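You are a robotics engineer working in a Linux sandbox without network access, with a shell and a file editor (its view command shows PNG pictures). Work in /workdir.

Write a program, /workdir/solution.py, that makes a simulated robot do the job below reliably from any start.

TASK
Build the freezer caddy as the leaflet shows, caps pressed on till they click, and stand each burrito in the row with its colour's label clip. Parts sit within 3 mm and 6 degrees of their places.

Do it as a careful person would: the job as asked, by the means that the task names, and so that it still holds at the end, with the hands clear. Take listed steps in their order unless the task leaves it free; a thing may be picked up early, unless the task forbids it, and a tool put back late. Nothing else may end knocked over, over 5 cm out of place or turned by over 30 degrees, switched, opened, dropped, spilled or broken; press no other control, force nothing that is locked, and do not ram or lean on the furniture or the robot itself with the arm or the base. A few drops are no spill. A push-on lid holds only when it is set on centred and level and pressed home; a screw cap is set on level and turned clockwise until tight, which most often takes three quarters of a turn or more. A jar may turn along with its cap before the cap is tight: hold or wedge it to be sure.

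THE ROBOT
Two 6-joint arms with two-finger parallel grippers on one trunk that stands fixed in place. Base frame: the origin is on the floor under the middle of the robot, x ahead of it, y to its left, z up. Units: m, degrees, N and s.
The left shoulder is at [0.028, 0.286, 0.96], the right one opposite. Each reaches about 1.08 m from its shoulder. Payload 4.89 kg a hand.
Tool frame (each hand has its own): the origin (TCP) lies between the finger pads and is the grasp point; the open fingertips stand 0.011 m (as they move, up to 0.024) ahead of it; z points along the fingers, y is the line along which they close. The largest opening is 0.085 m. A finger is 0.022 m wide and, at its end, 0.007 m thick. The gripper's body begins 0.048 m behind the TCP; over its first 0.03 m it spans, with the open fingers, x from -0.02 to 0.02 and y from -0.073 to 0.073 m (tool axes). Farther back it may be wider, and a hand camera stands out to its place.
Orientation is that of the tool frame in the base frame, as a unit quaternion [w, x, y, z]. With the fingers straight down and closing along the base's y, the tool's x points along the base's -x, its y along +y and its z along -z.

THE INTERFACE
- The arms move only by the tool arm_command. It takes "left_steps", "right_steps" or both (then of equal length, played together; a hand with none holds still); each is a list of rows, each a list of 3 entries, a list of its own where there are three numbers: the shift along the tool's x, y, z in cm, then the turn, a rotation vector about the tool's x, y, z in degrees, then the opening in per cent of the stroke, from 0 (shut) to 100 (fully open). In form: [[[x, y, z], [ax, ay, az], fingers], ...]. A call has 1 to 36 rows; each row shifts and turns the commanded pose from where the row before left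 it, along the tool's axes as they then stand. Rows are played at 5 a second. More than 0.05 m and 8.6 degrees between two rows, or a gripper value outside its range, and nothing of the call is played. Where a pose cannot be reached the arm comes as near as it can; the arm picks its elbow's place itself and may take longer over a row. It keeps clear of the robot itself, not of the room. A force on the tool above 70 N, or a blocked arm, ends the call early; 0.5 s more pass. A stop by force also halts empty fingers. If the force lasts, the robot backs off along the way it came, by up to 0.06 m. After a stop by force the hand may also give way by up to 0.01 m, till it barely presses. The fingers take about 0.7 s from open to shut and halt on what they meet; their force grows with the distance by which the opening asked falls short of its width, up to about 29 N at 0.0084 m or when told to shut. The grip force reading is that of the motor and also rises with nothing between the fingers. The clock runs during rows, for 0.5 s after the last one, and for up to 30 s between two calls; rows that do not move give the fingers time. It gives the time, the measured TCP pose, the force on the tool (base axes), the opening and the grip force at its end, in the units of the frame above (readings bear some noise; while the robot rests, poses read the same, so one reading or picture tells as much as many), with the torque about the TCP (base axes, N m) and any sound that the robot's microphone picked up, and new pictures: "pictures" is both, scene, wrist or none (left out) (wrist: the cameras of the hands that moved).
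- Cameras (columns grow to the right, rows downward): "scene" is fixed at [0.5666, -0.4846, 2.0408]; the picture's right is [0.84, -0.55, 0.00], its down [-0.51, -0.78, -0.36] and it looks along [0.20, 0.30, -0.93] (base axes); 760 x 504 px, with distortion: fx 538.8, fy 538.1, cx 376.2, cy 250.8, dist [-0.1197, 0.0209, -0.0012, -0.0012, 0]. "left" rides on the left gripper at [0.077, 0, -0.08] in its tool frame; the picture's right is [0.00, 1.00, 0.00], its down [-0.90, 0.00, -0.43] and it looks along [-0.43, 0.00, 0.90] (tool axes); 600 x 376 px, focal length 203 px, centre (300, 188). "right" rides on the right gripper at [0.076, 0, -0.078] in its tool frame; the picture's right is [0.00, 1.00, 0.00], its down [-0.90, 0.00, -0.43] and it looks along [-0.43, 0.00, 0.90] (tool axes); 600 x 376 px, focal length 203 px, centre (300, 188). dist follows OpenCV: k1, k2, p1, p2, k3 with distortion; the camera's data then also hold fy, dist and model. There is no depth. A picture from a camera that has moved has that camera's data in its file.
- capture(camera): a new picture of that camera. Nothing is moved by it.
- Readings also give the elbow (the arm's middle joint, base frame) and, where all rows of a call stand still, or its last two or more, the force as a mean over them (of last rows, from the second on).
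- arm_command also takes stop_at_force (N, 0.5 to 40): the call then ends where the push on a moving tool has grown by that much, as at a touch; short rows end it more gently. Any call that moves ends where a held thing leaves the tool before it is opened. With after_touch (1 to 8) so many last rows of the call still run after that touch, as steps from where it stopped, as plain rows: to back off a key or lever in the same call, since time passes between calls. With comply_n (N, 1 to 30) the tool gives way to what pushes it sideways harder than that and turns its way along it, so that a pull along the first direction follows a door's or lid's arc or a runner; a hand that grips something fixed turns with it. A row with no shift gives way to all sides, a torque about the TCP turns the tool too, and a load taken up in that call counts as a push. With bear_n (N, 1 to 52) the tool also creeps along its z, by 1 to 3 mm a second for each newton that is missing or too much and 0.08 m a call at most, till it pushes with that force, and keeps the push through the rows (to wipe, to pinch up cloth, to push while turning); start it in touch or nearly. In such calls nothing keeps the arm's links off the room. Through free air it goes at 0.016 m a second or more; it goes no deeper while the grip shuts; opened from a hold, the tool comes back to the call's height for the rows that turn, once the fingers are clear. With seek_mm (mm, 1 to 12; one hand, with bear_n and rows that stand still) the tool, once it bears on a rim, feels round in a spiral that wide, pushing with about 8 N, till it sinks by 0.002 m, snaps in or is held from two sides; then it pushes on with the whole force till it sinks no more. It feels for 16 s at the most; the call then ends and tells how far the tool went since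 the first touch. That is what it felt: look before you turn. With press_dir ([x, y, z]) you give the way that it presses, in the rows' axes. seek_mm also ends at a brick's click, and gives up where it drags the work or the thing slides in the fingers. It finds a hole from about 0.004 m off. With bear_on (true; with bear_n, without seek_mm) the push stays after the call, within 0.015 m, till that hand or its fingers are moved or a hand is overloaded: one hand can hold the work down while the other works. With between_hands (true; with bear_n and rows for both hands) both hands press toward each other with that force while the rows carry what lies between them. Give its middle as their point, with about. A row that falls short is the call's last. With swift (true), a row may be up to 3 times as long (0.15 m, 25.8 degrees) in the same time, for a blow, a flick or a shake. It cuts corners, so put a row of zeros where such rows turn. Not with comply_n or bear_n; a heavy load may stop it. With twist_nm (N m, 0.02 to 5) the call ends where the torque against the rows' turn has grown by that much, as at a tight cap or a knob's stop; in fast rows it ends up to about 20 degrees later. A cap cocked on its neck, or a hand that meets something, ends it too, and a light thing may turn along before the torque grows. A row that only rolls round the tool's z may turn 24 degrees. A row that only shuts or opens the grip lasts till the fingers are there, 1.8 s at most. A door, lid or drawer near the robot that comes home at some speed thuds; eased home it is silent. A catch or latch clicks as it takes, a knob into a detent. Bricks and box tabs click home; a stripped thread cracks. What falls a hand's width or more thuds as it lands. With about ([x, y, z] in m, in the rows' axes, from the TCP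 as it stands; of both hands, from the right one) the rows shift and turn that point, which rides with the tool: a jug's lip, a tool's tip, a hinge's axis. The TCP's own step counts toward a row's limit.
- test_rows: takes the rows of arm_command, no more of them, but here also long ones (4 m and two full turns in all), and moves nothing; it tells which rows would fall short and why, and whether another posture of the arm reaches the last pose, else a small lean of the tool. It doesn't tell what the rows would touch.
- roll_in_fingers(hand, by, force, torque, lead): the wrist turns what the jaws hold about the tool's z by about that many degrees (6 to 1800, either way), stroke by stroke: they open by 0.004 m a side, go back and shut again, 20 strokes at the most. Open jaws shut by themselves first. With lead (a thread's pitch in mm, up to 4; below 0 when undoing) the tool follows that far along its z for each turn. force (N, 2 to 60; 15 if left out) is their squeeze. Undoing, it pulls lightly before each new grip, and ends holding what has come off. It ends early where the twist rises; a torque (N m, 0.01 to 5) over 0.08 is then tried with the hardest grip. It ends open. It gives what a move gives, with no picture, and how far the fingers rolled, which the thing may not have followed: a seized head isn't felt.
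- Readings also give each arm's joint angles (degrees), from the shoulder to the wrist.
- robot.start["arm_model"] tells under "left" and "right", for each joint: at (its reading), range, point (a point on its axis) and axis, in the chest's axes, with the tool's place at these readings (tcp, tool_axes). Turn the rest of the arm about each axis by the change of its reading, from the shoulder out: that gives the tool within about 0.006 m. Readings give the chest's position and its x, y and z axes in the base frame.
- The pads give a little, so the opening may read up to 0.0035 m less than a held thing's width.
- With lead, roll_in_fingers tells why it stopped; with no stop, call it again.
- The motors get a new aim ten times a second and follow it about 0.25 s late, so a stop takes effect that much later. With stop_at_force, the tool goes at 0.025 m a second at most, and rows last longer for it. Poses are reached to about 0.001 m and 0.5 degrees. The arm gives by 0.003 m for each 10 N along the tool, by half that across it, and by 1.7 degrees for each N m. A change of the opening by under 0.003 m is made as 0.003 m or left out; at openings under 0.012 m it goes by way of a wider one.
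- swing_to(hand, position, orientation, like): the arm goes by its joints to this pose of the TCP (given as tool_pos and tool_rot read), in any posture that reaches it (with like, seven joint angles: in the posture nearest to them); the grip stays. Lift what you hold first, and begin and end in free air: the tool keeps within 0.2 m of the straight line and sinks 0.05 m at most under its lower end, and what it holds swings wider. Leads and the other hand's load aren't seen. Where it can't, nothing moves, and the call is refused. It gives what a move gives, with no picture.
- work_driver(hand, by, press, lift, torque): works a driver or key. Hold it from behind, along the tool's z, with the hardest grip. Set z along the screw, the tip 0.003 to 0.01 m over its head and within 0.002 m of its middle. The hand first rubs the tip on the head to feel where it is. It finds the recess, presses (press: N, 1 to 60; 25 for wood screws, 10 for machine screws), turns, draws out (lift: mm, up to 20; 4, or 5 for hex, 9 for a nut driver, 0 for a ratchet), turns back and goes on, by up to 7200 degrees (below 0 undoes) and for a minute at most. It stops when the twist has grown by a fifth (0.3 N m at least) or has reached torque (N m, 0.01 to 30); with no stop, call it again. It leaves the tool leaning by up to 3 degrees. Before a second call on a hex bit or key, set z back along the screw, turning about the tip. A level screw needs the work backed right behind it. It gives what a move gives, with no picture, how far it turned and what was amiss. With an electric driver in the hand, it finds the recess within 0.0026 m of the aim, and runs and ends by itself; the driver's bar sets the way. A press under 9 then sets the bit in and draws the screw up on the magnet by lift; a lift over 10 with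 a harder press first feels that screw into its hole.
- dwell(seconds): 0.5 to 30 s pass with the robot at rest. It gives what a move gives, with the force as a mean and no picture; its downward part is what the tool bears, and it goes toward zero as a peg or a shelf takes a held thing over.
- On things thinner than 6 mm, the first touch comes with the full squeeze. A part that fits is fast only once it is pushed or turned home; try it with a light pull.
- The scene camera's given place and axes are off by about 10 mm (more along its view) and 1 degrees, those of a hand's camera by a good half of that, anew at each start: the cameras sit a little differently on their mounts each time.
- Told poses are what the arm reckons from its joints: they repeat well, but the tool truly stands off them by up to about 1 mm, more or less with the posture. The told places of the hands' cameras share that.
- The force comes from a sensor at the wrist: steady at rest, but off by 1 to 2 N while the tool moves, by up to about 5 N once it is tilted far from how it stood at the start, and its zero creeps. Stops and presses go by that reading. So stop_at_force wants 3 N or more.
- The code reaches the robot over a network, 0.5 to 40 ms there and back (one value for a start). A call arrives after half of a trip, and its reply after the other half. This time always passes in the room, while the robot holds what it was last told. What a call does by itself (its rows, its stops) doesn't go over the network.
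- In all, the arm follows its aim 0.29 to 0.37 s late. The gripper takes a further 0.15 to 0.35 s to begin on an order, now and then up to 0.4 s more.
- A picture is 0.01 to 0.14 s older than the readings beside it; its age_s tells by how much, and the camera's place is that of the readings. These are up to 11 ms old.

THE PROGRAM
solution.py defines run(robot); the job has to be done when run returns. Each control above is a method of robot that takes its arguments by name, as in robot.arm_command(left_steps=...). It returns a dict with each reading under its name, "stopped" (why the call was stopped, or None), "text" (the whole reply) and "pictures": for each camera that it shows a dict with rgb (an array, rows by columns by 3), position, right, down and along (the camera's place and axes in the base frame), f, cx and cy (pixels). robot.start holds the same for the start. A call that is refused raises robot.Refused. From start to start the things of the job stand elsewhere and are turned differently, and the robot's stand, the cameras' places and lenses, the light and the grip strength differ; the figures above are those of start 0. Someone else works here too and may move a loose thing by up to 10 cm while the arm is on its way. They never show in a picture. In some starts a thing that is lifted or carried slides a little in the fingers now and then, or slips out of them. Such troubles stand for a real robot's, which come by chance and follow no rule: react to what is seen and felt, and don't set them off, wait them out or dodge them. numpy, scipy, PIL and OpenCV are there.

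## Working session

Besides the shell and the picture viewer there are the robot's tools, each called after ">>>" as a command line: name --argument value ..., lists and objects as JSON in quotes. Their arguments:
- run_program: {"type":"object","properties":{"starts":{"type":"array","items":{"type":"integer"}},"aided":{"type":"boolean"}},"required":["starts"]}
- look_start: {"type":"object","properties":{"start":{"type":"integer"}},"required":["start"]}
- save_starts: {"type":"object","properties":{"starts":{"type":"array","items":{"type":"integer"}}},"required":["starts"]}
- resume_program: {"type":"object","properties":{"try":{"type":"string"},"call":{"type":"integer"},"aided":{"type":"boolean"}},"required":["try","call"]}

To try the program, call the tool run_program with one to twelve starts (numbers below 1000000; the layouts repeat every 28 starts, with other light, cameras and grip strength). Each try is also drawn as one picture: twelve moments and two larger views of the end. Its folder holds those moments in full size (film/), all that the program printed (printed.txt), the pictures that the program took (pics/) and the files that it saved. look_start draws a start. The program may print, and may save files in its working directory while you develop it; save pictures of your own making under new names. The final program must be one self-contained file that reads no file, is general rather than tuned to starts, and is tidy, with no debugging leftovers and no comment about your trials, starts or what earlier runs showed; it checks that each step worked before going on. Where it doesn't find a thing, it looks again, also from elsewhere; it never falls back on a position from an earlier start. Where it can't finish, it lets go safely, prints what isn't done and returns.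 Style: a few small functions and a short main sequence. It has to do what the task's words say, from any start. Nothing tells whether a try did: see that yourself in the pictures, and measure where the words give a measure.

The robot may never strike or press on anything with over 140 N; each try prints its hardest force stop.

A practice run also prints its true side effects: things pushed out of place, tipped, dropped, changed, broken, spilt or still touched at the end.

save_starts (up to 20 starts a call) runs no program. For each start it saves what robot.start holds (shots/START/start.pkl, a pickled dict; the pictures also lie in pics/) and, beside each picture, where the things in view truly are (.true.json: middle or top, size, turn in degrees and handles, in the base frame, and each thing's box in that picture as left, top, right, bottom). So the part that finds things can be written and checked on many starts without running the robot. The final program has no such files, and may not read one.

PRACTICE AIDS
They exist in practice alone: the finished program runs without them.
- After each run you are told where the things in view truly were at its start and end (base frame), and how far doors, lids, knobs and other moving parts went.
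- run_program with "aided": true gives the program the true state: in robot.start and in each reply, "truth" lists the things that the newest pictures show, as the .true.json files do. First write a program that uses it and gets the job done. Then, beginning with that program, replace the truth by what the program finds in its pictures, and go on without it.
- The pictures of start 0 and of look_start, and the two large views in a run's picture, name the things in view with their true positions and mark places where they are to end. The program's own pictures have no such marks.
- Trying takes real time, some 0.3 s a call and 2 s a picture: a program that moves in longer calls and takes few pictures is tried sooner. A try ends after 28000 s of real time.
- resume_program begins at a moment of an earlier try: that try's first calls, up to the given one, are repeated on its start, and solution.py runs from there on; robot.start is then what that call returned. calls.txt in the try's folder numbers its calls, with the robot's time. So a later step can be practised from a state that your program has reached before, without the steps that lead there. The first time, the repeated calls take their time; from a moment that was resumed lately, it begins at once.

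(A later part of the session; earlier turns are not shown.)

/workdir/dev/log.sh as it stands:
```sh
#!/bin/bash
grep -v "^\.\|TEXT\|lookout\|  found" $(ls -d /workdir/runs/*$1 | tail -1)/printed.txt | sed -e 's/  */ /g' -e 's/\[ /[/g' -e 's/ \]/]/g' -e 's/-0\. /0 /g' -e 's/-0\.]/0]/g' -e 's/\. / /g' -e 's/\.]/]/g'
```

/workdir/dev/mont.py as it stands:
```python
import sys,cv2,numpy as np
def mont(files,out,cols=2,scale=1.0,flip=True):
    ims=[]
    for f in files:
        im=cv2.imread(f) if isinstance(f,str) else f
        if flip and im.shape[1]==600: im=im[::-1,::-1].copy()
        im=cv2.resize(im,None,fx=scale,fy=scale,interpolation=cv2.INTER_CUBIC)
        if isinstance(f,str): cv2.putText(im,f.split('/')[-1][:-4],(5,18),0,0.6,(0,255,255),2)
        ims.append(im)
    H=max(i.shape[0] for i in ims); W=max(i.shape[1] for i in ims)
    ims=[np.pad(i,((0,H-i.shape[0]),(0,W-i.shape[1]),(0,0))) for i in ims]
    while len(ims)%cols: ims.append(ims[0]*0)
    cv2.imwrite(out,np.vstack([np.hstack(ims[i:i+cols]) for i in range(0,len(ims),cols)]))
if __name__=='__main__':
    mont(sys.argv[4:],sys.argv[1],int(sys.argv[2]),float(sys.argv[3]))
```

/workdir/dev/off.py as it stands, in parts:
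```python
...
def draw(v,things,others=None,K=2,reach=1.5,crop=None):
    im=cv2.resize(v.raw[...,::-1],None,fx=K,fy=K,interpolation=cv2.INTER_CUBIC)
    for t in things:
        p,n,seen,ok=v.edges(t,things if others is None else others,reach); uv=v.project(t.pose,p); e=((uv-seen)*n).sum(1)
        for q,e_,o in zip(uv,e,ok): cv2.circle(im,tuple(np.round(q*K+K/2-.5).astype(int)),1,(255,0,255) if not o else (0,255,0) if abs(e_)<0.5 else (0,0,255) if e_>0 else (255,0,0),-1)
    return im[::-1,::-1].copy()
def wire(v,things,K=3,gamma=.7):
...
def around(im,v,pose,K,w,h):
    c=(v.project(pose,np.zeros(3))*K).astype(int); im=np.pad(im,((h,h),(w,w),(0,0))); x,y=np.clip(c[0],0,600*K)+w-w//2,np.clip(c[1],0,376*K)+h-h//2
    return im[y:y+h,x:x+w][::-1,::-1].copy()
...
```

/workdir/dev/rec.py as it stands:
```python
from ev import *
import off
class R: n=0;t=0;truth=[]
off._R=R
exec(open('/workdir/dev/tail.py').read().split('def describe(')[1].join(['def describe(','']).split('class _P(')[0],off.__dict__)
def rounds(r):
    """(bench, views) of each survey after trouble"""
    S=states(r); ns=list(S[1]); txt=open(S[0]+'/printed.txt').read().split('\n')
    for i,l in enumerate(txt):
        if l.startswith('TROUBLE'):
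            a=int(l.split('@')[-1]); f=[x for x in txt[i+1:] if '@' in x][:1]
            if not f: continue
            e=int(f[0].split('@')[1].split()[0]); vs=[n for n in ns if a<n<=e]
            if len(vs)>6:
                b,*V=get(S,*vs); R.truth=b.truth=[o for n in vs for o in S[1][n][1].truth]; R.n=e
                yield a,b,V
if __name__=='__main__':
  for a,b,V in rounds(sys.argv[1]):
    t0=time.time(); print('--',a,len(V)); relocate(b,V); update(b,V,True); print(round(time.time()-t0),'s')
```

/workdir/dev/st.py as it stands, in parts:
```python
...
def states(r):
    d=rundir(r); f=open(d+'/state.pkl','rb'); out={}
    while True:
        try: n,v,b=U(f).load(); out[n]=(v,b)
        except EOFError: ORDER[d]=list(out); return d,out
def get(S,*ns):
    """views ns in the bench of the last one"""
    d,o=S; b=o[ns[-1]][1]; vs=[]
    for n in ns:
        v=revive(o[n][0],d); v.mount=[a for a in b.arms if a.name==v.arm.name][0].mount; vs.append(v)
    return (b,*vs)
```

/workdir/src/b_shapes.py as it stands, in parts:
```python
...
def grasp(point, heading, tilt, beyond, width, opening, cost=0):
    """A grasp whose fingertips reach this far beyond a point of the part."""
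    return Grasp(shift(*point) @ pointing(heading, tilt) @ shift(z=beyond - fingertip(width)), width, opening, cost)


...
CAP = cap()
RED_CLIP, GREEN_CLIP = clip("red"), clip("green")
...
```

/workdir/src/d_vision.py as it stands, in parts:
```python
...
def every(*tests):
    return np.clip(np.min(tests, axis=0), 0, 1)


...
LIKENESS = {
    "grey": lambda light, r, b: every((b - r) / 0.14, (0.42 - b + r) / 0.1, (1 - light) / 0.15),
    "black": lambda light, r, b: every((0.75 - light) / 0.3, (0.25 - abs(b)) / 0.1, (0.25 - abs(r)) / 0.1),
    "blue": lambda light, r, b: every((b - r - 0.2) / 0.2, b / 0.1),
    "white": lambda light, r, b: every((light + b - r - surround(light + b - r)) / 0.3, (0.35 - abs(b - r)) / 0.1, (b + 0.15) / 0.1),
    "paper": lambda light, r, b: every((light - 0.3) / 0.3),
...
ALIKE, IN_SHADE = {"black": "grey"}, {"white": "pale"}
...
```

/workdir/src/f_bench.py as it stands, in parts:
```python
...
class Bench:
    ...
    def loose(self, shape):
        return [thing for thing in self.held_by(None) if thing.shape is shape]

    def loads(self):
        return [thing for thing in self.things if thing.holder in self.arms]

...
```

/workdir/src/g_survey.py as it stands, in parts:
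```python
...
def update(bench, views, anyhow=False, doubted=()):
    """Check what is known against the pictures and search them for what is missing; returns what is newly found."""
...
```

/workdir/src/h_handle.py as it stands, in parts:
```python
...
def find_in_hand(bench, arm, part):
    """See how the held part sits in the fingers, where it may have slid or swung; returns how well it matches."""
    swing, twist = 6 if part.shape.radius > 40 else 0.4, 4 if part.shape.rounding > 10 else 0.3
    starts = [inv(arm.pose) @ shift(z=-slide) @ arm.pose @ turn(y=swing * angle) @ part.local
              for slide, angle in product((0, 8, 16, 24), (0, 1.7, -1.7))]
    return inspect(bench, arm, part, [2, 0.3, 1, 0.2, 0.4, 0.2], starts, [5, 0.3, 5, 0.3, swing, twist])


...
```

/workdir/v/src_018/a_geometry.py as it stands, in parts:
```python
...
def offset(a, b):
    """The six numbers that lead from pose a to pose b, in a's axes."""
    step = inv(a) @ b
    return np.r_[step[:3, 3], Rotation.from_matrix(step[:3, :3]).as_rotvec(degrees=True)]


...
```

View /workdir/runs/020_start27/film.png

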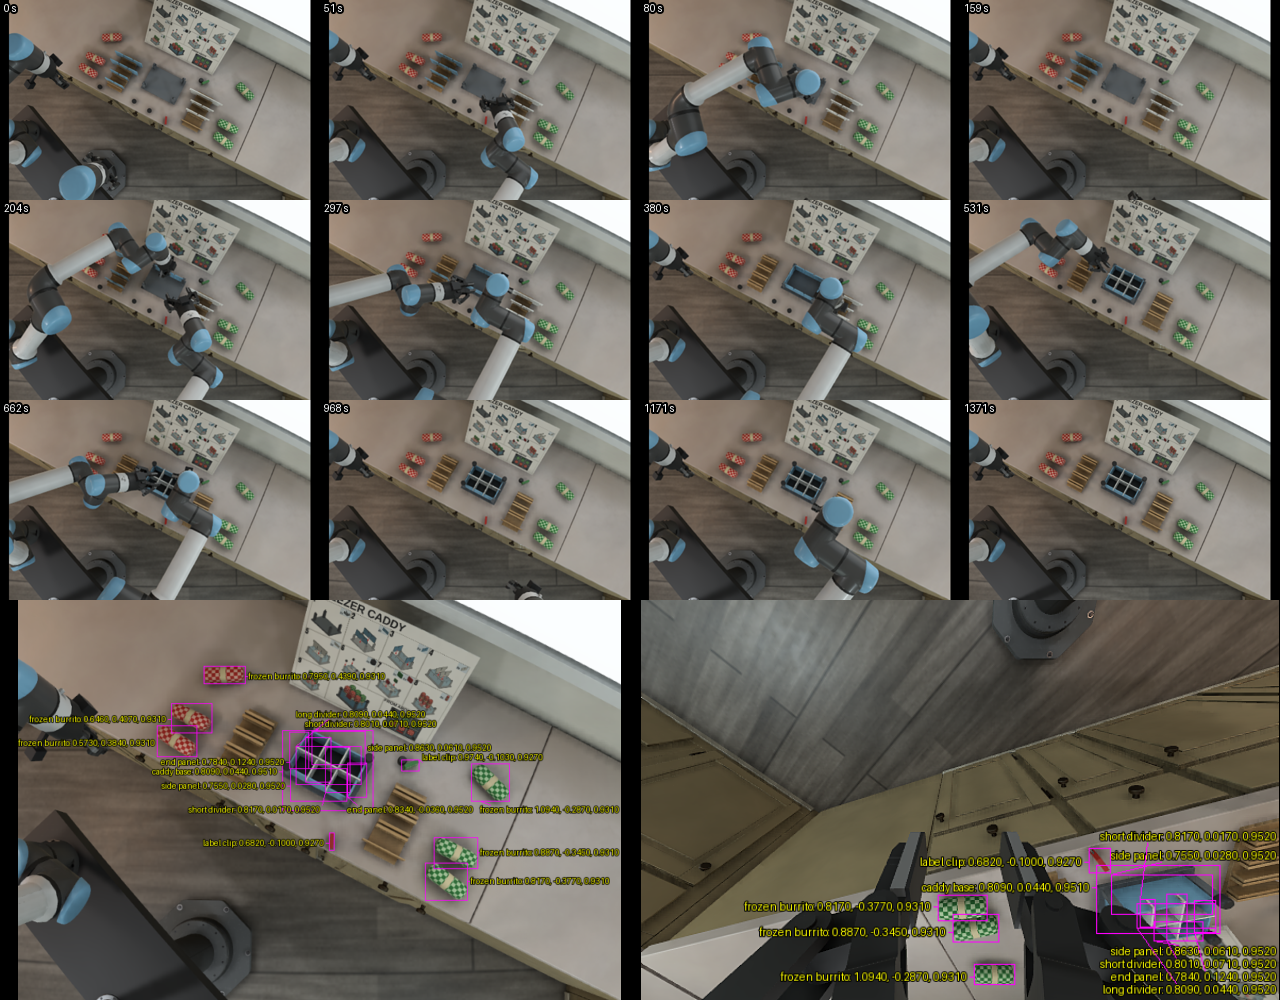

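```bash
cd /workdir; dev/log.sh 020_start27 | grep -n "cap" | cut -c1-200 | head; grep "  found" runs/020_start27/printed.txt | head -24 | cut -c1-150; dev/log.sh 020_start2 | grep -A4 "^green clip" | cut -c1-200 | head -40; cat dev/t61.py
```

```text
53:cap @191 t521 (7 -152 8 up+z yaw 47) [L c7 t0 r0 e73 s-0 o38 g(-0 19)] [L c6 t0 r0 e38 s-3 o38 g(-0 19)]
60:cap @213 t571 (-87 -145 8 up+z yaw -21) [L c9 t10 r0 e97 s0 o38 g(-4 21)] [L c2 t10 r0 e77 s2 o38 g(-4 21)]
67:cap @234 t619 (-287 -161 8 up+z yaw -21) [R c12 t20 r0 e67 s-4 o38 g(-8 21)] [R c8 t20 r0 e41 s16 o38 g(-8 21)]
74:TROUBLE the cap is out of reach @255
76:TROUBLE the cap is out of reach @289
78:TROUBLE the cap is out of reach @323
80:TROUBLE the cap is out of reach @359
82:TROUBLE the cap is out of reach @393
84:TROUBLE the cap is out of reach @426
85:FAILED 10 cap the cap is out of reach @426
  found  rack [0.63 0.63 0.62 0.25]  @41 t126 (232 -39 0 up+z yaw -0) 
  found  rack [0.7  0.7  0.25 0.25]  @41 t126 (-217 -38 0 up+z yaw -0) 
  found  side panel [0.78 0.77 0.76 0.25]  @41 t126 (-217 -12 38 up+z yaw -0) TRUE[-0.1  0.3  0. ] tilt 0
  found  side panel [0.78 0.78 0.25 0.21]  @41 t126 (-216 37 38 up+z yaw -0) TRUE[ 0. -0.  0.] tilt 0
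  found  end panel [0.67 0.6  0.59 0.  ]  @41 t126 (-217 -112 38 up+z yaw -1) TRUE[-0.4 -0.3  0. ] tilt 0
  found  end panel [0.6  0.59 0.06 0.  ]  @41 t126 (-216 -62 38 up+z yaw -1) TRUE[-0.7 -0.3  0. ] tilt 0
  found  long divider [0.74 0.41 0.31 0.29]  @41 t126 (233 36 38 up+z yaw -0) TRUE[0.2 0.9 0. ] tilt 0
  found  short divider [0.84 0.83 0.83 0.24]  @41 t126 (233 -64 38 up+z yaw -0) TRUE[0.7 0.4 0. ] tilt 0
  found  short divider [0.83 0.83 0.12 0.1 ]  @41 t126 (233 -14 38 up+z yaw -0) TRUE[0.2 0.1 0. ] tilt 0
  found  red burrito [0.8]  @41 t126 (-386 -113 21 up+y yaw 176) TRUE[-1.3 -0.8  0. ] tilt 90
  found  red burrito [0.79]  @41 t126 (-386 -38 21 up+y yaw -179) TRUE[-0.9 -0.1  0. ] tilt 90
  found  red burrito [0.74]  @41 t126 (-370 114 21 up+y yaw -152) TRUE[-1. -0.  0.] tilt 90
  found  green burrito [0.7]  @41 t126 (411 -116 21 up+y yaw -10) TRUE[ 0.3 -0.8  0. ] tilt 90
  found  green burrito [0.7]  @41 t126 (402 -40 21 up+y yaw 1) TRUE[ 0.3 -0.3  0. ] tilt 90
  found  green burrito [0.72]  @41 t126 (412 173 21 up+y yaw -19) TRUE[-0.1  1.8  0. ] tilt 90
  found  red clip [0.91 0.  ]  @41 t126 (106 -160 17 up+z yaw -68) TRUE[ 0.4 -0.1  0. ] tilt 0
  found  green clip [0.59 0.  ]  @41 t126 (198 115 17 up+z yaw 45) TRUE[1.3 1.7 0. ] tilt 0
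  found  cap [0.93 0.52]  @41 t126 (-87 -145 8 up+z yaw -21) 
  found  cap [0.99 0.52]  @41 t126 (7 -152 8 up+z yaw 47) 
  found  cap [0.9 0.7]  @41 t126 (177 120 8 up+z yaw 48) 
  found  cap [0.95 0.72]  @41 t126 (-287 -161 8 up+z yaw -21) 
green clip @303 t780 (157 -144 17 up+z yaw 3) TRUE[-0.1 -0.5 0] tilt 0 [L c6 t15 r0 e54 s-41 o22 g(-4 25)] [L c12 t15 r0 e37 s-60 o22 g(-4 25)]
 before grasp 0.76 [6 0 0 0 0 -0.3]
 before grasp 0.91 [-7 0.1 0 0 0 0]
TROUBLE the green clip has moved @311
 caddy 0.81 [-28.7 16.6 0.1 0 0 -91.1] [5 -4 -0.1 0 0 1.1]
green clip @344 t905 (157 -144 17 up+z yaw 2) TRUE[0 -0.2 0] tilt 0 [L c6 t15 r0 e54 s-42 o22 g(-4 25)] [L c12 t15 r0 e37 s-60 o22 g(-4 25)]
 before grasp 0.76 [6.2 0.7 0 0 0 -0.6]
 before grasp 0.91 [-7.1 -0.3 0 0 0 0.7]
TROUBLE the green clip has moved @352
 caddy 0.83 [-28.6 16.5 0 0 0 -91.1] [4.9 -4 0 0 0 1.1]
green clip @383 t1034 (158 -144 17 up+z yaw 1) TRUE[-0.6 -0.4 0] tilt 0 [L c6 t15 r0 e53 s-43 o22 g(-4 25)] [L c12 t15 r0 e37 s-60 o22 g(-4 25)]
 before grasp 0.76 [6.1 0.3 0 0 0 1]
 before grasp 0.91 [-8.1 0.2 0 0 0 -0.1]
TROUBLE the green clip has moved @391
 caddy 0.8 [0.9 -5.1 0.2 0 0 0.9] [5 -3.9 -0.2 0 0 1.1]
green clip @423 t1177 (157 -144 17 up+z yaw 3) TRUE[0.2 -0.5 0] tilt 0 [L c6 t15 r0 e54 s-41 o22 g(-4 25)] [L c12 t15 r0 e37 s-60 o22 g(-4 25)]
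 before grasp 0.68 [6.5 0.1 0 0 0 -0.8]
 before grasp 0.91 [-7.5 0 0 0 0 0.1]
TROUBLE the green clip has moved @431
 caddy 0.82 [-25.6 13.5 0.2 0 0 -91.1] [4.9 -4 -0.2 0 0 1.1]
green clip @464 t1315 (157 -144 17 up+z yaw 1) TRUE[-0.1 -0.5 0] tilt 0 [L c6 t15 r0 e53 s-43 o22 g(-4 25)] [L c12 t15 r0 e37 s-60 o22 g(-4 25)]
 before grasp 0.79 [-1.6 0 0 0 0 1.4]
 before grasp 0.93 [0.4 0 0 0 0 -0.4]
 gripped 9.5 [-0.2 0.1 0 0.1 0 0.2] [0.6 0.3 0.6]
 inspect @476 0.75 0.92 [-0.1 0.3 -0.2 0 0 0] [-0.1 -0.1 -0.4 0 0 0] TRUE[0.8 -0.4 -0.3] tilt 0
from rec import *
def why(b,part,goal):
    sh=part.shape; obs=b.without(part); t0=time.time()
    takes=pickups(part,b.arms,obs,sh.skews); reach=[h for _,h in takes if h]; ok=list(filter(None,(roomy(h,obs) for h in reach)))
    print('  lift',headroom(sh,part.pose,obs,5),'clear',round(clearance([part],obs),1),'reach',len(reach),'roomy',len(ok),*[off.describe_hold(h) for h in sorted(ok,key=lambda h:h.cost)[:4]])
    places=[placed(b.site,np.array(p)) for p in product((-200,0,200),(-50,),(120,170,220))]
    print('  direct',bool(direct(sh,takes,goal,obs)),'relay',bool(relay(sh,takes,goal,b.arms,places,obs)),'presses',len(presses(part,b.arms,obs)),'slides',len(list(slides(part,b.site,obs[1:]))),'haul',bool(haul(part,b.site,b.arms,obs)),round(time.time()-t0))
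if __name__=='__main__':
  for arg in sys.argv[1:]:
    r,n,name=arg.split(':'); sh=getattr(off,name)
    S=states(r); m=min(k for k in S[1] if k>int(n)); b=S[1][m][1]; R.truth=b.truth
    for a in b.arms: a.sag=0
    part=min(b.loose(sh),key=lambda p:p.pose[2,2]); print(r,off.describe(b,part),(inv(b.site)@part.pose)[:3,:3].round(2).tolist())
    why(b,part,b.base.pose@[g for s,g in STEPS if s is sh][-1])
```

```bash
cd /workdir; dev/log.sh 020_start19 | grep -B7 -A9 "JAMMED (0, 0.0)" | cut -c1-170 | head -64; ls runs | sed 's/.*_start//' | sort -n | uniq -c | awk '{printf "%s:%s ",$2,$1}'; ls runs/020_start2/pics | sed -n 95,105p
```

```text
 lowered (0, 0.0) True [-0.6 0 0.8 0.3 0 -0.3] [-0.5 0.5 0.9] 3.9
 inspect @196 0.69 0.78 [-0.3 -0.4 0 0 0 -0.3] [-0.3 -0.4 0.1 0.1 0.2 0.4] TRUE[-0.1 0.1 -0.1] tilt 0
short divider @197 t598 (223 -30 38 up+z yaw -0) TRUE[0.3 0.4 0] tilt 0 [L c28 t35 r0 e26 s-49 o21 g(-33 35)] [L c26 t35 r0 e67 s36 o21 g(-33 35)]
 before grasp 0.65 [2.6 0 0 0 0 -0.3]
 before grasp 0.81 [0.5 0.1 0 0 0 0.2]
 gripped 3.9 [-0.5 0 -0.1 0 0.1 0] [0 0.7 1.1]
 inspect @209 0.75 0.58 [0.8 0.5 0.4 0 0 0.2] [-0.7 0.1 -0.4 0 -0.1 0] TRUE[0.3 -1.9 -0.3] tilt 0
 JAMMED (0, 0.0) True [-20.3 0.7 -28.9 0.2 -0.2 0.1] [1.8 1.2 0.5] 3.9
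 inspect @216 0.76 0.81 [-0.2 -0.3 -0.5 0 0 0] [-0.9 0 0 0 0 0] TRUE[0.4 -0.7 0.1] tilt 0
 lowered (2, 0.0) False [-0.1 -0.3 -0.2 -0.3 0.2 0.3] [-3.3 0.3 0.6] 3.9
 inspect @223 0.77 0.99 [0 0.4 0 0 0 -0.2] [0.2 0 0.3 -0.3 -0.3 0] TRUE[-0.4 0 -0.2] tilt 0
long divider @224 t669 (223 20 38 up+z yaw -0) TRUE[0.4 -0.2 0] tilt 0 [L c43 t45 r0 e31 s130 o21 g(63 34)] [L c51 t45 r0 e77 s113 o21 g(63 34)]
 before grasp 0.89 [3.3 0.3 0 0 0 0.1]
 before grasp 0.98 [-3.2 0 0 0 0 0]
 gripped 3.9 [0.3 -0.2 -0.1 0.1 0.2 -0.2] [-0.2 1.1 1.1]
 inspect @237 0.81 0.86 [0.7 -0.4 -0.4 0 0 0] [2.4 0 -0.8 0 -0.1 0] TRUE[-0.8 0.3 0.8] tilt 1
 lowered (0, 0.0) True [0.1 0.5 0.1 0.2 0.1 0] [0.5 0.9 2.3] 3.9
--
 lowered (0.0, 0.0) True snap [-0.7 0.8 0.3 0.3 -0.4 -0.1] [-0.8 1.3 2.1] 23.0
 inspect @449 0.81 0.79 [-0.6 0.2 0.4 0 0 -0.2] [0.3 0 0 -0.1 -0.1 0] 
red clip @450 t1168 (123 -173 17 up+z yaw 78) TRUE[-0.4 -0.1 0] tilt 0 [L c2 t0 r0 e41 s35 o22 g(-0 25)] [L c7 t0 r0 e41 s-56 o22 g(-0 25)]
 before grasp 0.9 [0.3 0 0 0 0 -1.1]
 before grasp 0.97 [-1 0.2 0 0 0 0.3]
 gripped 9.7 [0.4 -0.1 0.7 0.3 0 0.2] [0 0.4 0.7]
 inspect @464 0.81 0.78 [-0.2 -0.3 0.3 0 0 0] [0.9 -0.1 0.7 0 0 0] TRUE[-0.1 0.3 0.1] tilt 1
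 JAMMED (0, 0.0) True [-0.2 0.5 -11.7 -0.3 0 0] [-0.2 0.3 1.6] 9.7
 inspect @471 0.81 0.72 [0.1 -0.2 0.2 0 0 0] [0 -0.1 0 0 0 0] TRUE[-0.8 0.4 -0.5] tilt 0
 JAMMED (0, 1.2) True [-0.3 -0.3 -11.4 0.3 0.2 -0.1] [-0.6 0.3 1] 9.7
 inspect @476 0.81 0.78 [0.3 -0.1 -0.1 0 0 0] [0.1 -0.1 -0.2 0 0 0] TRUE[-1.1 0.7 0.1] tilt 0
 lowered (0, -1.2) False [-0.7 1.4 0.3 -0.3 0 -0.1] [0.1 0.3 0.1] 9.7
 inspect @484 0.85 0.77 [-0.2 0 -0.2 0 0 0.1] [0.7 -0.8 -0.4 0.1 0.2 0.3] TRUE[-0.7 1.1 0.2] tilt 0
green clip @485 t1229 (59 -179 17 up+z yaw 67) TRUE[-0.1 0.4 0] tilt 0 [L c5 t15 r0 e75 s21 o22 g(-4 25)] [L c16 t15 r0 e24 s-63 o22 g(-4 25)]
 before grasp 0.79 [-0.8 0.5 0 0 0 0.8]
 before grasp 0.94 [0.6 -0.1 0 0 0 0.3]
 gripped 9.7 [0 0.3 0 0 -0.1 -0.2] [-0.5 0.8 0.5]
0:7 1:1 2:3 3:8 4:3 5:6 6:1 7:4 8:1 9:2 11:5 12:1 14:2 15:3 17:2 18:5 19:5 22:6 23:4 26:1 27:1 184_right.json
184_right.png
185_left.json
185_left.png
189_right.json
189_right.png
191_right.json
191_right.png
199_right.json
199_right.png
200_left.json
```

```bash
cd /workdir; dev/log.sh 020_start19 | grep -B32 "does not go home" | cut -c1-150 | head -14;  dev/log.sh 020_start19 | grep -A14 "does not go home" | cut -c1-170; ls runs/020_start2/pics | grep -E "^3(0|1)" | grep png; cat dev/off.py | sed -n 1,80p; cat dev/st.py
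```

```text
 lowered (0.0, 0.0) True snap [0.2 0.7 -0.3 -0.2 -0.2 0.3] [0.5 1 2.7] 24.2
 inspect @286 0.78 0.73 [0.2 0.2 0.1 0 0 0.1] [0.1 0.6 0.2 0.2 -0.1 0] 
cap @287 t825 (96 -126 8 up+z yaw -23) [L c12 t20 r0 e69 s5 o38 g(-8 21)] [L c15 t20 r0 e23 s-10 o38 g(-8 21)]
 before grasp 1.0 [0.1 0.1 0 0 0 0.2]
 before grasp 0.66 [0.2 0.7 0 0 0 -0.1]
 gripped 23.0 [0 0.9 -0.1 -0.2 0.3 -0.2] [-0.2 0.8 1.1]
 (reconsidered) False 0.78 0.48
 inspect @300 0.78 0.63 [-0.8 -0.3 0.2 0 0 -0.1] [5.1 0 -2.9 0 0.6 0] 
 JAMMED (0.0, 0.0) True [-1.3 0.1 -2.4 0 -0.3 -0.1] [-0.3 0.7 1.2] 23.0
 inspect @307 0.77 0.44 [-0.1 0.7 -0.2 0 0 0] [0.6 0 0.3 0 0 0] 
 JAMMED (1.5, 0.0) True [-1.3 -0.4 2.7 -0.3 -0.9 0] [3.1 -1.6 2.7] 23.0
 (reconsidered) False 0.77 0.35
 inspect @312 0.77 0.48 [-0.2 -0.7 0.2 0 0 -0.1] [3.2 0 -2.1 0 -0.7 0] 
 JAMMED (-1.5, 0.0) True [1.8 -0.9 2.2 0.1 -0.4 -0.2] [-0.2 0.6 1] 23.0
TROUBLE the cap does not go home @371
 caddy 0.78 [2.5 -7.3 -0.4 0 0 2.6] [0.5 -7.7 0.4 0 0 -0.6]
MOVE cap @404 t1047 (-412 -71 247 up+z yaw 72) to @404 t1047 (-320 0 8 up+z yaw 75) [L c0 t0 r0 e71 s-16 o38 g(-8 21)] [L c13 t20 r0 e100 s-6 o38 g(-8 21)]
 left at 1.0 [2.9 -0.7 0 0 0 0.2] 
cap @409 t1075 (-99 -162 8 up+z yaw -90) [R c16 t30 r0 e85 s1 o38 g(-12 21)] [R c12 t30 r0 e38 s-1 o38 g(-12 21)]
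 before grasp 1.0 [-1.1 -0.6 0 0 0 0.3]
 before grasp 1.0 [-1.8 -0.5 0 0 0 0]
 gripped 23.8 [0.1 -0.1 0.1 0.3 0 0.1] [-0.2 0 0.5]
 inspect @422 0.75 0.67 [-0.3 0.3 -0.6 0 0 0.1] [0.1 -0.1 0.6 0 0 0] 
 lowered (0.0, 0.0) True snap [0 -0.2 -0.2 0 -0.8 -0.1] [-3.3 -0.1 3.1] 23.8
 inspect @428 0.79 0.77 [0.3 -0.3 0.2 0 0 -0.1] [0.3 -0.1 0.4 -0.1 0 0] 
cap @429 t1121 (-319 3 8 up+z yaw 75) [L c10 t10 r0 e90 s-5 o38 g(-4 21)] [L c4 t10 r0 e31 s40 o38 g(-4 21)]
 before grasp 1.0 [-0.1 0 0 0 0 0.1]
 before grasp 0.99 [1 0 0 0 0 0.2]
 gripped 23.0 [-0.4 0.3 0.3 0.2 -0.1 0.2] [-0.5 0.3 0.9]
302_right.png
303_left.png
306_right.png
308_right.png
317_right.png
318_left.png
import glob,pickle,sys,os,time
for f in sorted(glob.glob('/workdir/src/*.py')): exec(compile(open(f).read(),f,'exec'))
sys.path.insert(0,'/workdir/dev'); sys.path.insert(0,'/workdir')
from mont import mont
np.set_printoptions(suppress=True,linewidth=200,precision=2)
def truth(s):
    import json
    out={}
    for c in ('scene','left','right'):
        for t in json.load(open(f'/workdir/shots/{s}/pics/000_{c}.true.json'))['things']: out[(t['name'],tuple(t['centre']))]=t
    return list(out.values())
class FakeRobot:
    def __init__(s,k): s.start=pickle.load(open(f'/workdir/shots/{k}/start.pkl','rb'))
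LOGS={int(f.split('start')[1].split('/')[0]):f for f in sorted(glob.glob('/workdir/runs/01[01]*/log.pkl'))}
def load(k):
    L=pickle.load(open(LOGS[k],'rb')); arms={n:Arm(FakeRobot(k),n) for n in ('left','right')}; V=[]
    for l in L:
        a=arms[l['arm']]; a.pose=l['pose']; a.gap=l['gap']; v=View(a,l['pic'],[]); v.tag=l['tag']; v.arm=a; v.raw=l['pic']['rgb']; V.append(v)
    return arms,V
def true_things(k):
    out=[]; T=truth(k); b=[t for t in T if t['name']=='caddy base'][0]; nclip=0
    for t in T:
        P=shift(*np.array(t['centre'])*1000)@turn(z=t['yaw']); n=t['name']
        if n=='caddy base': out.append(Thing(BASE,P@shift(z=-41)))
        elif n=='frozen burrito': out.append(Thing(RED_BURRITO if t['centre'][1]>b['centre'][1] else GREEN_BURRITO,P@turn(x=90)))
        elif n=='label clip': out.append(Thing(RED_CLIP,P@turn(x=t['tilt'])))
        else: out.append(Thing({s.name:s for s in (SIDE_PANEL,END_PANEL,SHORT_DIVIDER,LONG_DIVIDER)}[n],P))
    return out
def draw(v,things,others=None,K=2,reach=1.5,crop=None):
    im=cv2.resize(v.raw[...,::-1],None,fx=K,fy=K,interpolation=cv2.INTER_CUBIC)
    for t in things:
        p,n,seen,ok=v.edges(t,things if others is None else others,reach); uv=v.project(t.pose,p); e=((uv-seen)*n).sum(1)
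        for q,e_,o in zip(uv,e,ok): cv2.circle(im,tuple(np.round(q*K+K/2-.5).astype(int)),1,(255,0,255) if not o else (0,255,0) if abs(e_)<0.5 else (0,0,255) if e_>0 else (255,0,0),-1)
    return im[::-1,::-1].copy()
def wire(v,things,K=3,gamma=.7):
    im=cv2.resize(v.raw[...,::-1],None,fx=K,fy=K,interpolation=cv2.INTER_CUBIC); im=np.clip((im/255.)**gamma*255,0,255).astype('u1')
    for f in things:
        for p in f.shape.pieces:
            uv=(v.project(f.pose,p)*K+K/2-.5).round().astype('i4')
            if len(p)!=8: cv2.polylines(im,[cv2.convexHull(uv)],True,(0,255,0),1); continue
            for a in range(8):
                for b in (1,2,4):
                    if not a&b: cv2.line(im,tuple(map(int,uv[a])),tuple(map(int,uv[a|b])),(0,255,0),1)
    return im
def around(im,v,pose,K,w,h):
    c=(v.project(pose,np.zeros(3))*K).astype(int); im=np.pad(im,((h,h),(w,w),(0,0))); x,y=np.clip(c[0],0,600*K)+w-w//2,np.clip(c[1],0,376*K)+h-h//2
    return im[y:y+h,x:x+w][::-1,::-1].copy()
def calib(arms,V,base):
    for a in arms.values():
        vs=[v for v in V if v.arm is a and v.tag in('cal','first')]; L={base:[10,10,2,0,0,4],a.mount:[6,6,10,1,1,1]}
        fit(product(vs,[base]),[],L,(14,14,12,8,5,3)); q=fit([(v,t) for v in vs for t in (base,v.robot_parts[-1])],[],L,(5,3,2,1.5,1.5))
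    return q
from off import *
ORDER={}
class U(pickle.Unpickler):
    def persistent_load(s,p): return None if p[0]=='none' else fingers(p[1]) if p[0]=='fingers' else globals()[p[1]]
def rundir(r): return sorted(glob.glob('/workdir/runs/*%s'%r))[-1]
def revive(v,d):
    if v.light is not None: return v
    f=[f for f in sorted(glob.glob(d+'/pics/*.png'),key=lambda f:int(f.split('/')[-1].split('_')[0])) if '/000_' not in f][ORDER[d].index(v.n)]; assert v.arm.name in f; v.raw=cv2.imread(f)[...,::-1].copy()
    keep=dict(local=v.local,robot_parts=v.robot_parts)
    View.__init__(v,v.arm,dict(rgb=v.raw,f=v.focal,cx=v.centre[0]+.5,cy=v.centre[1]+.5),[]); v.__dict__.update(keep); return v
def states(r):
    d=rundir(r); f=open(d+'/state.pkl','rb'); out={}
    while True:
        try: n,v,b=U(f).load(); out[n]=(v,b)
        except EOFError: ORDER[d]=list(out); return d,out
def get(S,*ns):
    """views ns in the bench of the last one"""
    d,o=S; b=o[ns[-1]][1]; vs=[]
    for n in ns:
        v=revive(o[n][0],d); v.mount=[a for a in b.arms if a.name==v.arm.name][0].mount; vs.append(v)
    return (b,*vs)
```

```bash
cd /workdir/dev; cat > t62.py <<'E'
from st import *
S=states('020_start2'); print([n for n in S[1] if 295<n<320])
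ims=[]
for n in [k for k in S[1] if 303<k<312]:
    b,v=get(S,n); p=b.loose(GREEN_CLIP)[0]
    ims.append(around(draw(v,[p],b.things,K=5,reach=8),v,p.pose,5,500,400) if 0 else around(draw(v,[p],b.things,K=5,reach=8)[::-1,::-1],v,p.pose,5,500,400))
S=states('020_start19')
for n in [k for k in S[1] if 297<k<308]:
    b,v=get(S,n); p=b.loads()[0]
    ims.append(around(wire(v,[p],K=5),v,p.pose,5,500,400))
cv2.imwrite('/workdir/v/a.png',np.vstack([np.hstack(ims[i:i+3]) for i in (0,3)]))
E
OMP_NUM_THREADS=1 python t62.py
```

```text
[302, 303, 308, 310, 314, 316, 318]Traceback (most recent call last):
  File "/workdir/dev/t62.py", line 11, in <module>
    cv2.imwrite('/workdir/v/a.png',np.vstack([np.hstack(ims[i:i+3]) for i in (0,3)]))
                                   ~~~~~~~~~^^^^^^^^^^^^^^^^^^^^^^^^^^^^^^^^^^^^^^^^
    return _nx.concatenate(arrs, 0, dtype=dtype, casting=casting)
           ~~~~~~~~~~~~~~~^^^^^^^^^^^^^^^^^^^^^^^^^^^^^^^^^^^^^^^
ValueError: all the input array dimensions except for the concatenation axis must match exactly, but along dimension 1, the array at index 0 has size 1500 and the array at index 1 has size 1000
```

View /workdir/v/a.png

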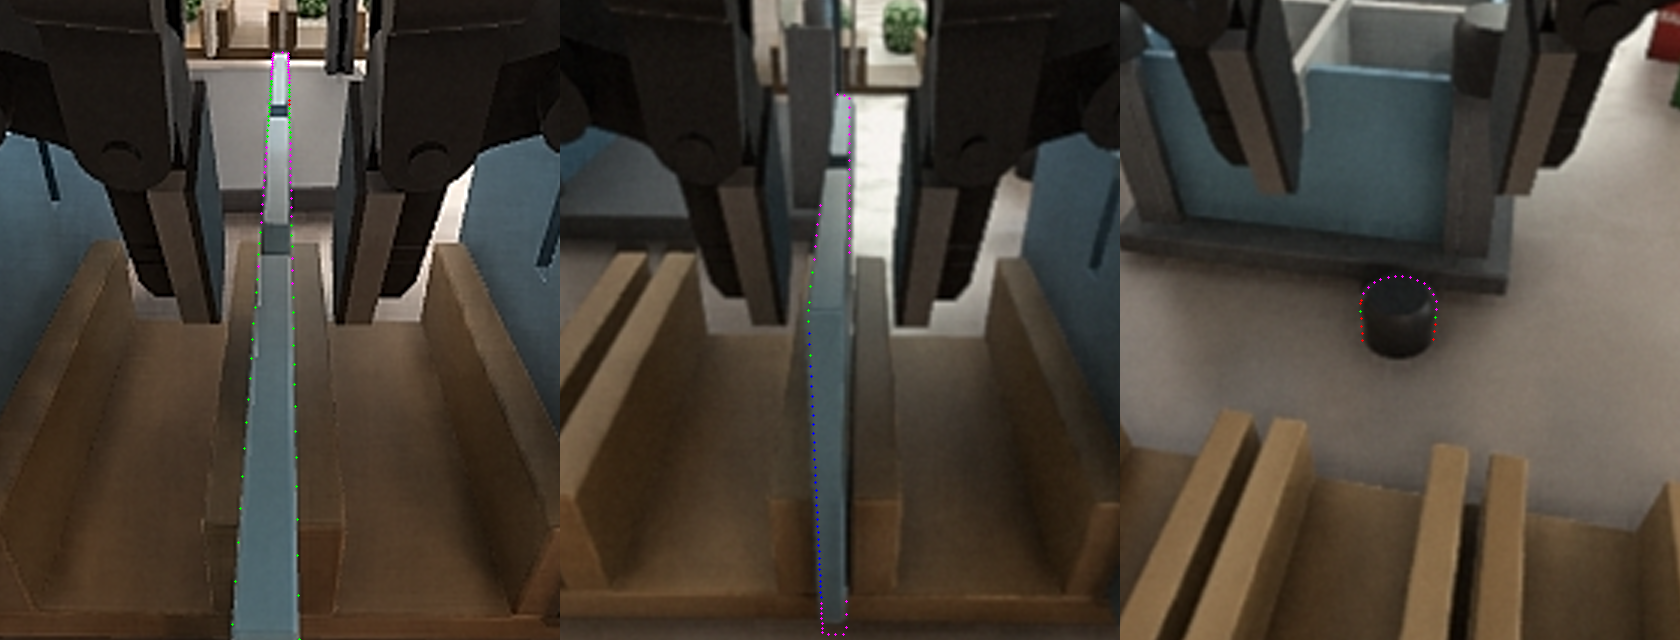

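```bash
cd /workdir/dev; sed -i 's/^cv2.imwrite.*/ims+=[ims[0]*0]*(6-len(ims)); cv2.imwrite("\/workdir\/v\/a.png",np.vstack([np.hstack(ims[i:i+3]) for i in (0,3)]))/' t62.py; OMP_NUM_THREADS=1 python t62.py
```

```text
[302, 303, 308, 310, 314, 316, 318]
```

View /workdir/v/a.png

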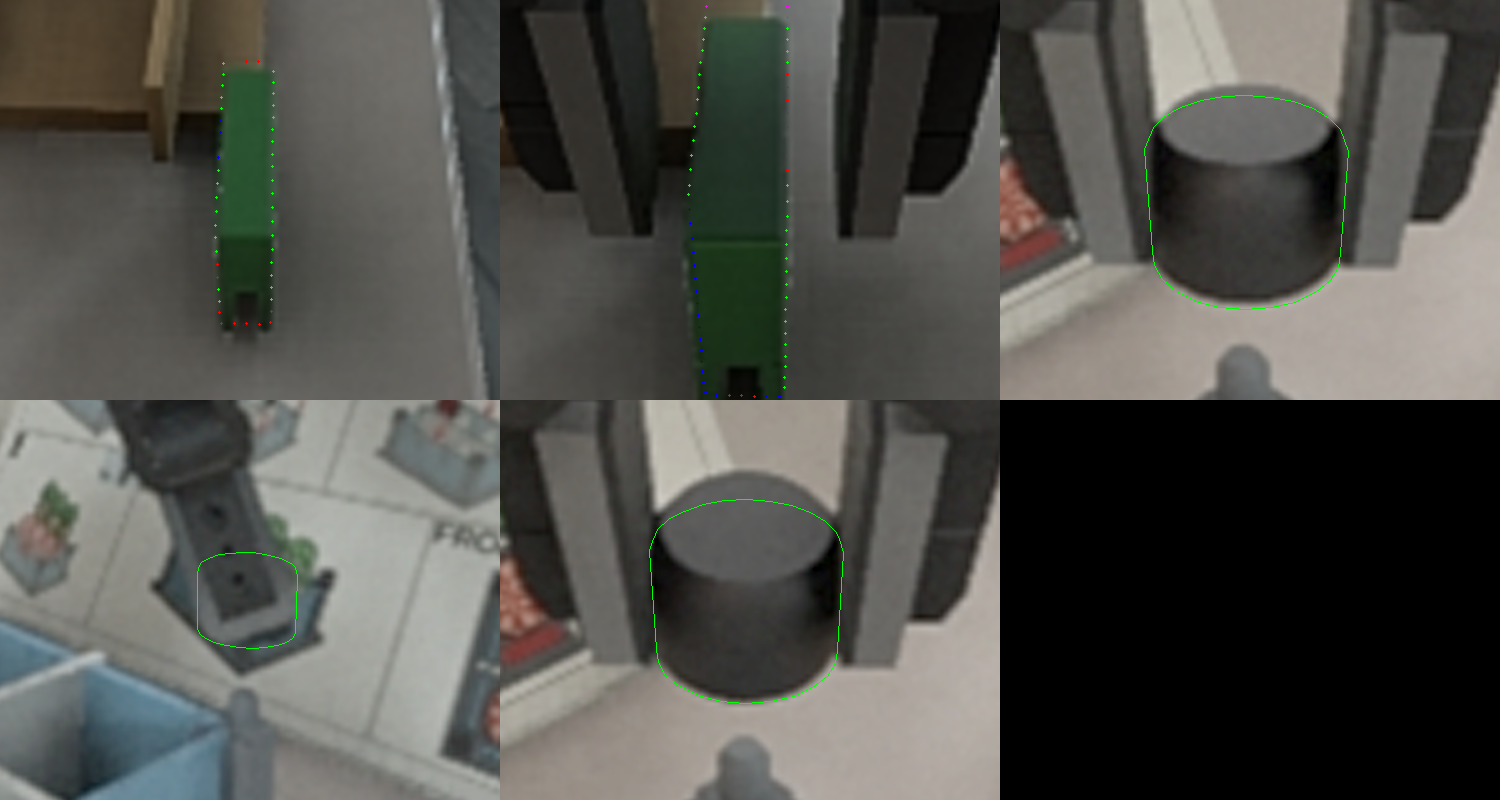

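```bash
cd /workdir/dev; export OMP_NUM_THREADS=1; ./log.sh 020_start18 | grep -B9 -A6 "has moved" | cut -c1-230; cat > t63.py <<'E'
from st import *
import off
def test(r,pairs=None):
    S=states(r); ns=list(S[1])
    for i,n in enumerate(ns[:-1]):
        b=S[1][n][1]; L=b.loads()
        if not L or L[0].shape is not CAP or S[1][n][0].arm.name!=L[0].holder.name or ns[i+1]!=n+1: continue
        if not np.allclose(L[0].local,inv(L[0].holder.grasp.pose)): continue
        out=''
        for mode in ({}, {'black':'dull'}):
            off.IN_SHADE.pop('black',None); off.IN_SHADE.update(mode)
            S2=states(r) if mode else S
            b,v0,v1=get(S2,n,n+1); p=b.loads()[0]; it=iter((v0,v1)); b.look=lambda arm: next(it); p0=p.local
            v0.n=n; m=off.find_in_hand(b,p.holder,p); out+=' | %.2f %s'%(m,offset(p0,p.local)[:3].round(1))
        print(r,n,out,file=sys.stderr)
off.LIKENESS['dull']=lambda light,r,b: every((0.95-light)/0.3,(0.25-abs(b))/0.1,(0.25-abs(r))/0.1)
off.truth_error=lambda *a:''
for r in sys.argv[1:]: test(r)
E
python t63.py 020_start{19,0,2} 2>&1 >/dev/null & timeout 250 python t61.py 020_start27:254:CAP; wait
```

```text
 inspect @250 0.74 0.86 [0.1 -0.3 0 0 0 0] [1.4 0 -0.3 0 0 0] TRUE[-0.1 -1.2 0.5] tilt 0
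 lowered (0, 0.0) False [-0.8 -0.6 0 0 -0.1 0] [-0.3 0 0.2] 4.0
 inspect @258 0.74 0.69 [0.2 0.2 -0.2 0 0 -0.1] [-0.4 -0.3 -0.1 0.5 -0.2 0.2] TRUE[-0.1 -0.7 1.1] tilt 0
PASS long divider @259 t746 (216 17 38 up+z yaw -3) TRUE[-0.7 0 0] tilt 0 [R c48 t45 r0 e21 s102 o27 g(-17 23)] [R c277 t39 r-0 e27 s-95 o27 g(-17 23)] [L c277 t41 r-0 e96 s-77 o21 g(-69 35)] [-200 -50 120]
 before grasp 0.97 [-1.3 -0.4 0 0 0 -0.1]
 before grasp 0.98 [0.1 0.3 0 0 0 -0.2]
 gripped 4.0 [0.1 0.1 0.4 0.1 0.3 0.4] [0.4 0.8 2.5]
 before grasp 0.93 [2.5 0 1.4 0.2 1.5 0]
 before grasp 0.67 [-2.6 -0.1 -1.4 0 -3 0.1]
TROUBLE the long divider has moved @279
 caddy 0.72 [0.4 -4.8 -0.1 0 0 2] [-6.4 -4.2 0.1 0 0 0]
PASS long divider @313 t887 (258 36 270 up+x yaw 90) TRUE[0.1 0.6 1.2] tilt 71 [R c0 t25 r0 e20 s18 o27 g(-17 23)] [R c277 t39 r-0 e27 s-95 o27 g(-17 23)] [L c277 t41 r-0 e96 s-77 o21 g(-69 35)] [-200 -50 120]
 before grasp 0.78 [0.5 0 0.3 0.1 0.4 -0.2]
 before grasp 0.8 [1.3 0 1 0.1 0.7 0]
 gripped 4.0 [-0.2 0 0.5 0.2 0.3 -0.2] [-0.5 0.1 2.1]
long divider @325 t935 (-199 -50 120 up+z yaw -1) TRUE[-1.2 0.2 1.2] tilt 7 [L c0 t41 r-0 e95 s-77 o21 g(-69 35)] [L c43 t35 r0 e71 s-57 o21 g(-69 35)]
020_start19 259  | 0.64 [ 1.1 -0.   0. ] | 0.78 [ 1.2 -0.  -0.2]
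020_start27 @0 t0 (177 120 8 up+z yaw 48)  [[0.67, -0.74, 0.0], [0.74, 0.67, 0.0], [0.0, 0.0, 1.0]]
  lift 40 clear 0.0 reach 7 roomy 0
  direct False relay False presses 0 slides 26 haul False 6
020_start19 278  | 0.26 [ 0.4 -0.1  0.2] | 0.46 [ 0.6 -0.  -0.1]
020_start19 300  | 0.63 [ 5.1  0.  -2.9] | 0.96 [-0.2  0.1  1.1]
020_start19 422  | 0.67 [ 0.1 -0.1  0.6] | 0.75 [ 0.2 -0.1  0.5]
020_start19 441  | 0.46 [ 0.8  0.  -0.2] | 0.46 [ 0.8  0.  -0.2]
020_start0 289  | 0.73 [ 1.7 -0.1  0.5] | 0.73 [ 1.7 -0.1  0.5]
020_start0 308  | 0.57 [ 0.8  0.  -0.1] | 0.57 [ 0.8  0.  -0.1]
020_start0 329  | 1.00 [1.  0.  0.5] | 1.00 [1.  0.  0.5]
020_start0 349  | 0.71 [ 0.4 -0.   0. ] | 0.71 [ 0.4 -0.   0. ]
020_start2 215  | 0.87 [ 0.4  0.1 -0.4] | 0.89 [ 0.4  0.1 -0.3]
020_start2 237  | 0.49 [ 1.2 -0.   0.1] | 0.49 [ 1.2 -0.   0.1]
020_start2 255  | 1.00 [ 0.4 -0.   0.8] | 1.00 [ 0.4 -0.   0.8]
020_start2 275  | 0.74 [ 0.1 -0.   0.7] | 0.74 [ 0.1 -0.   0.7]
```

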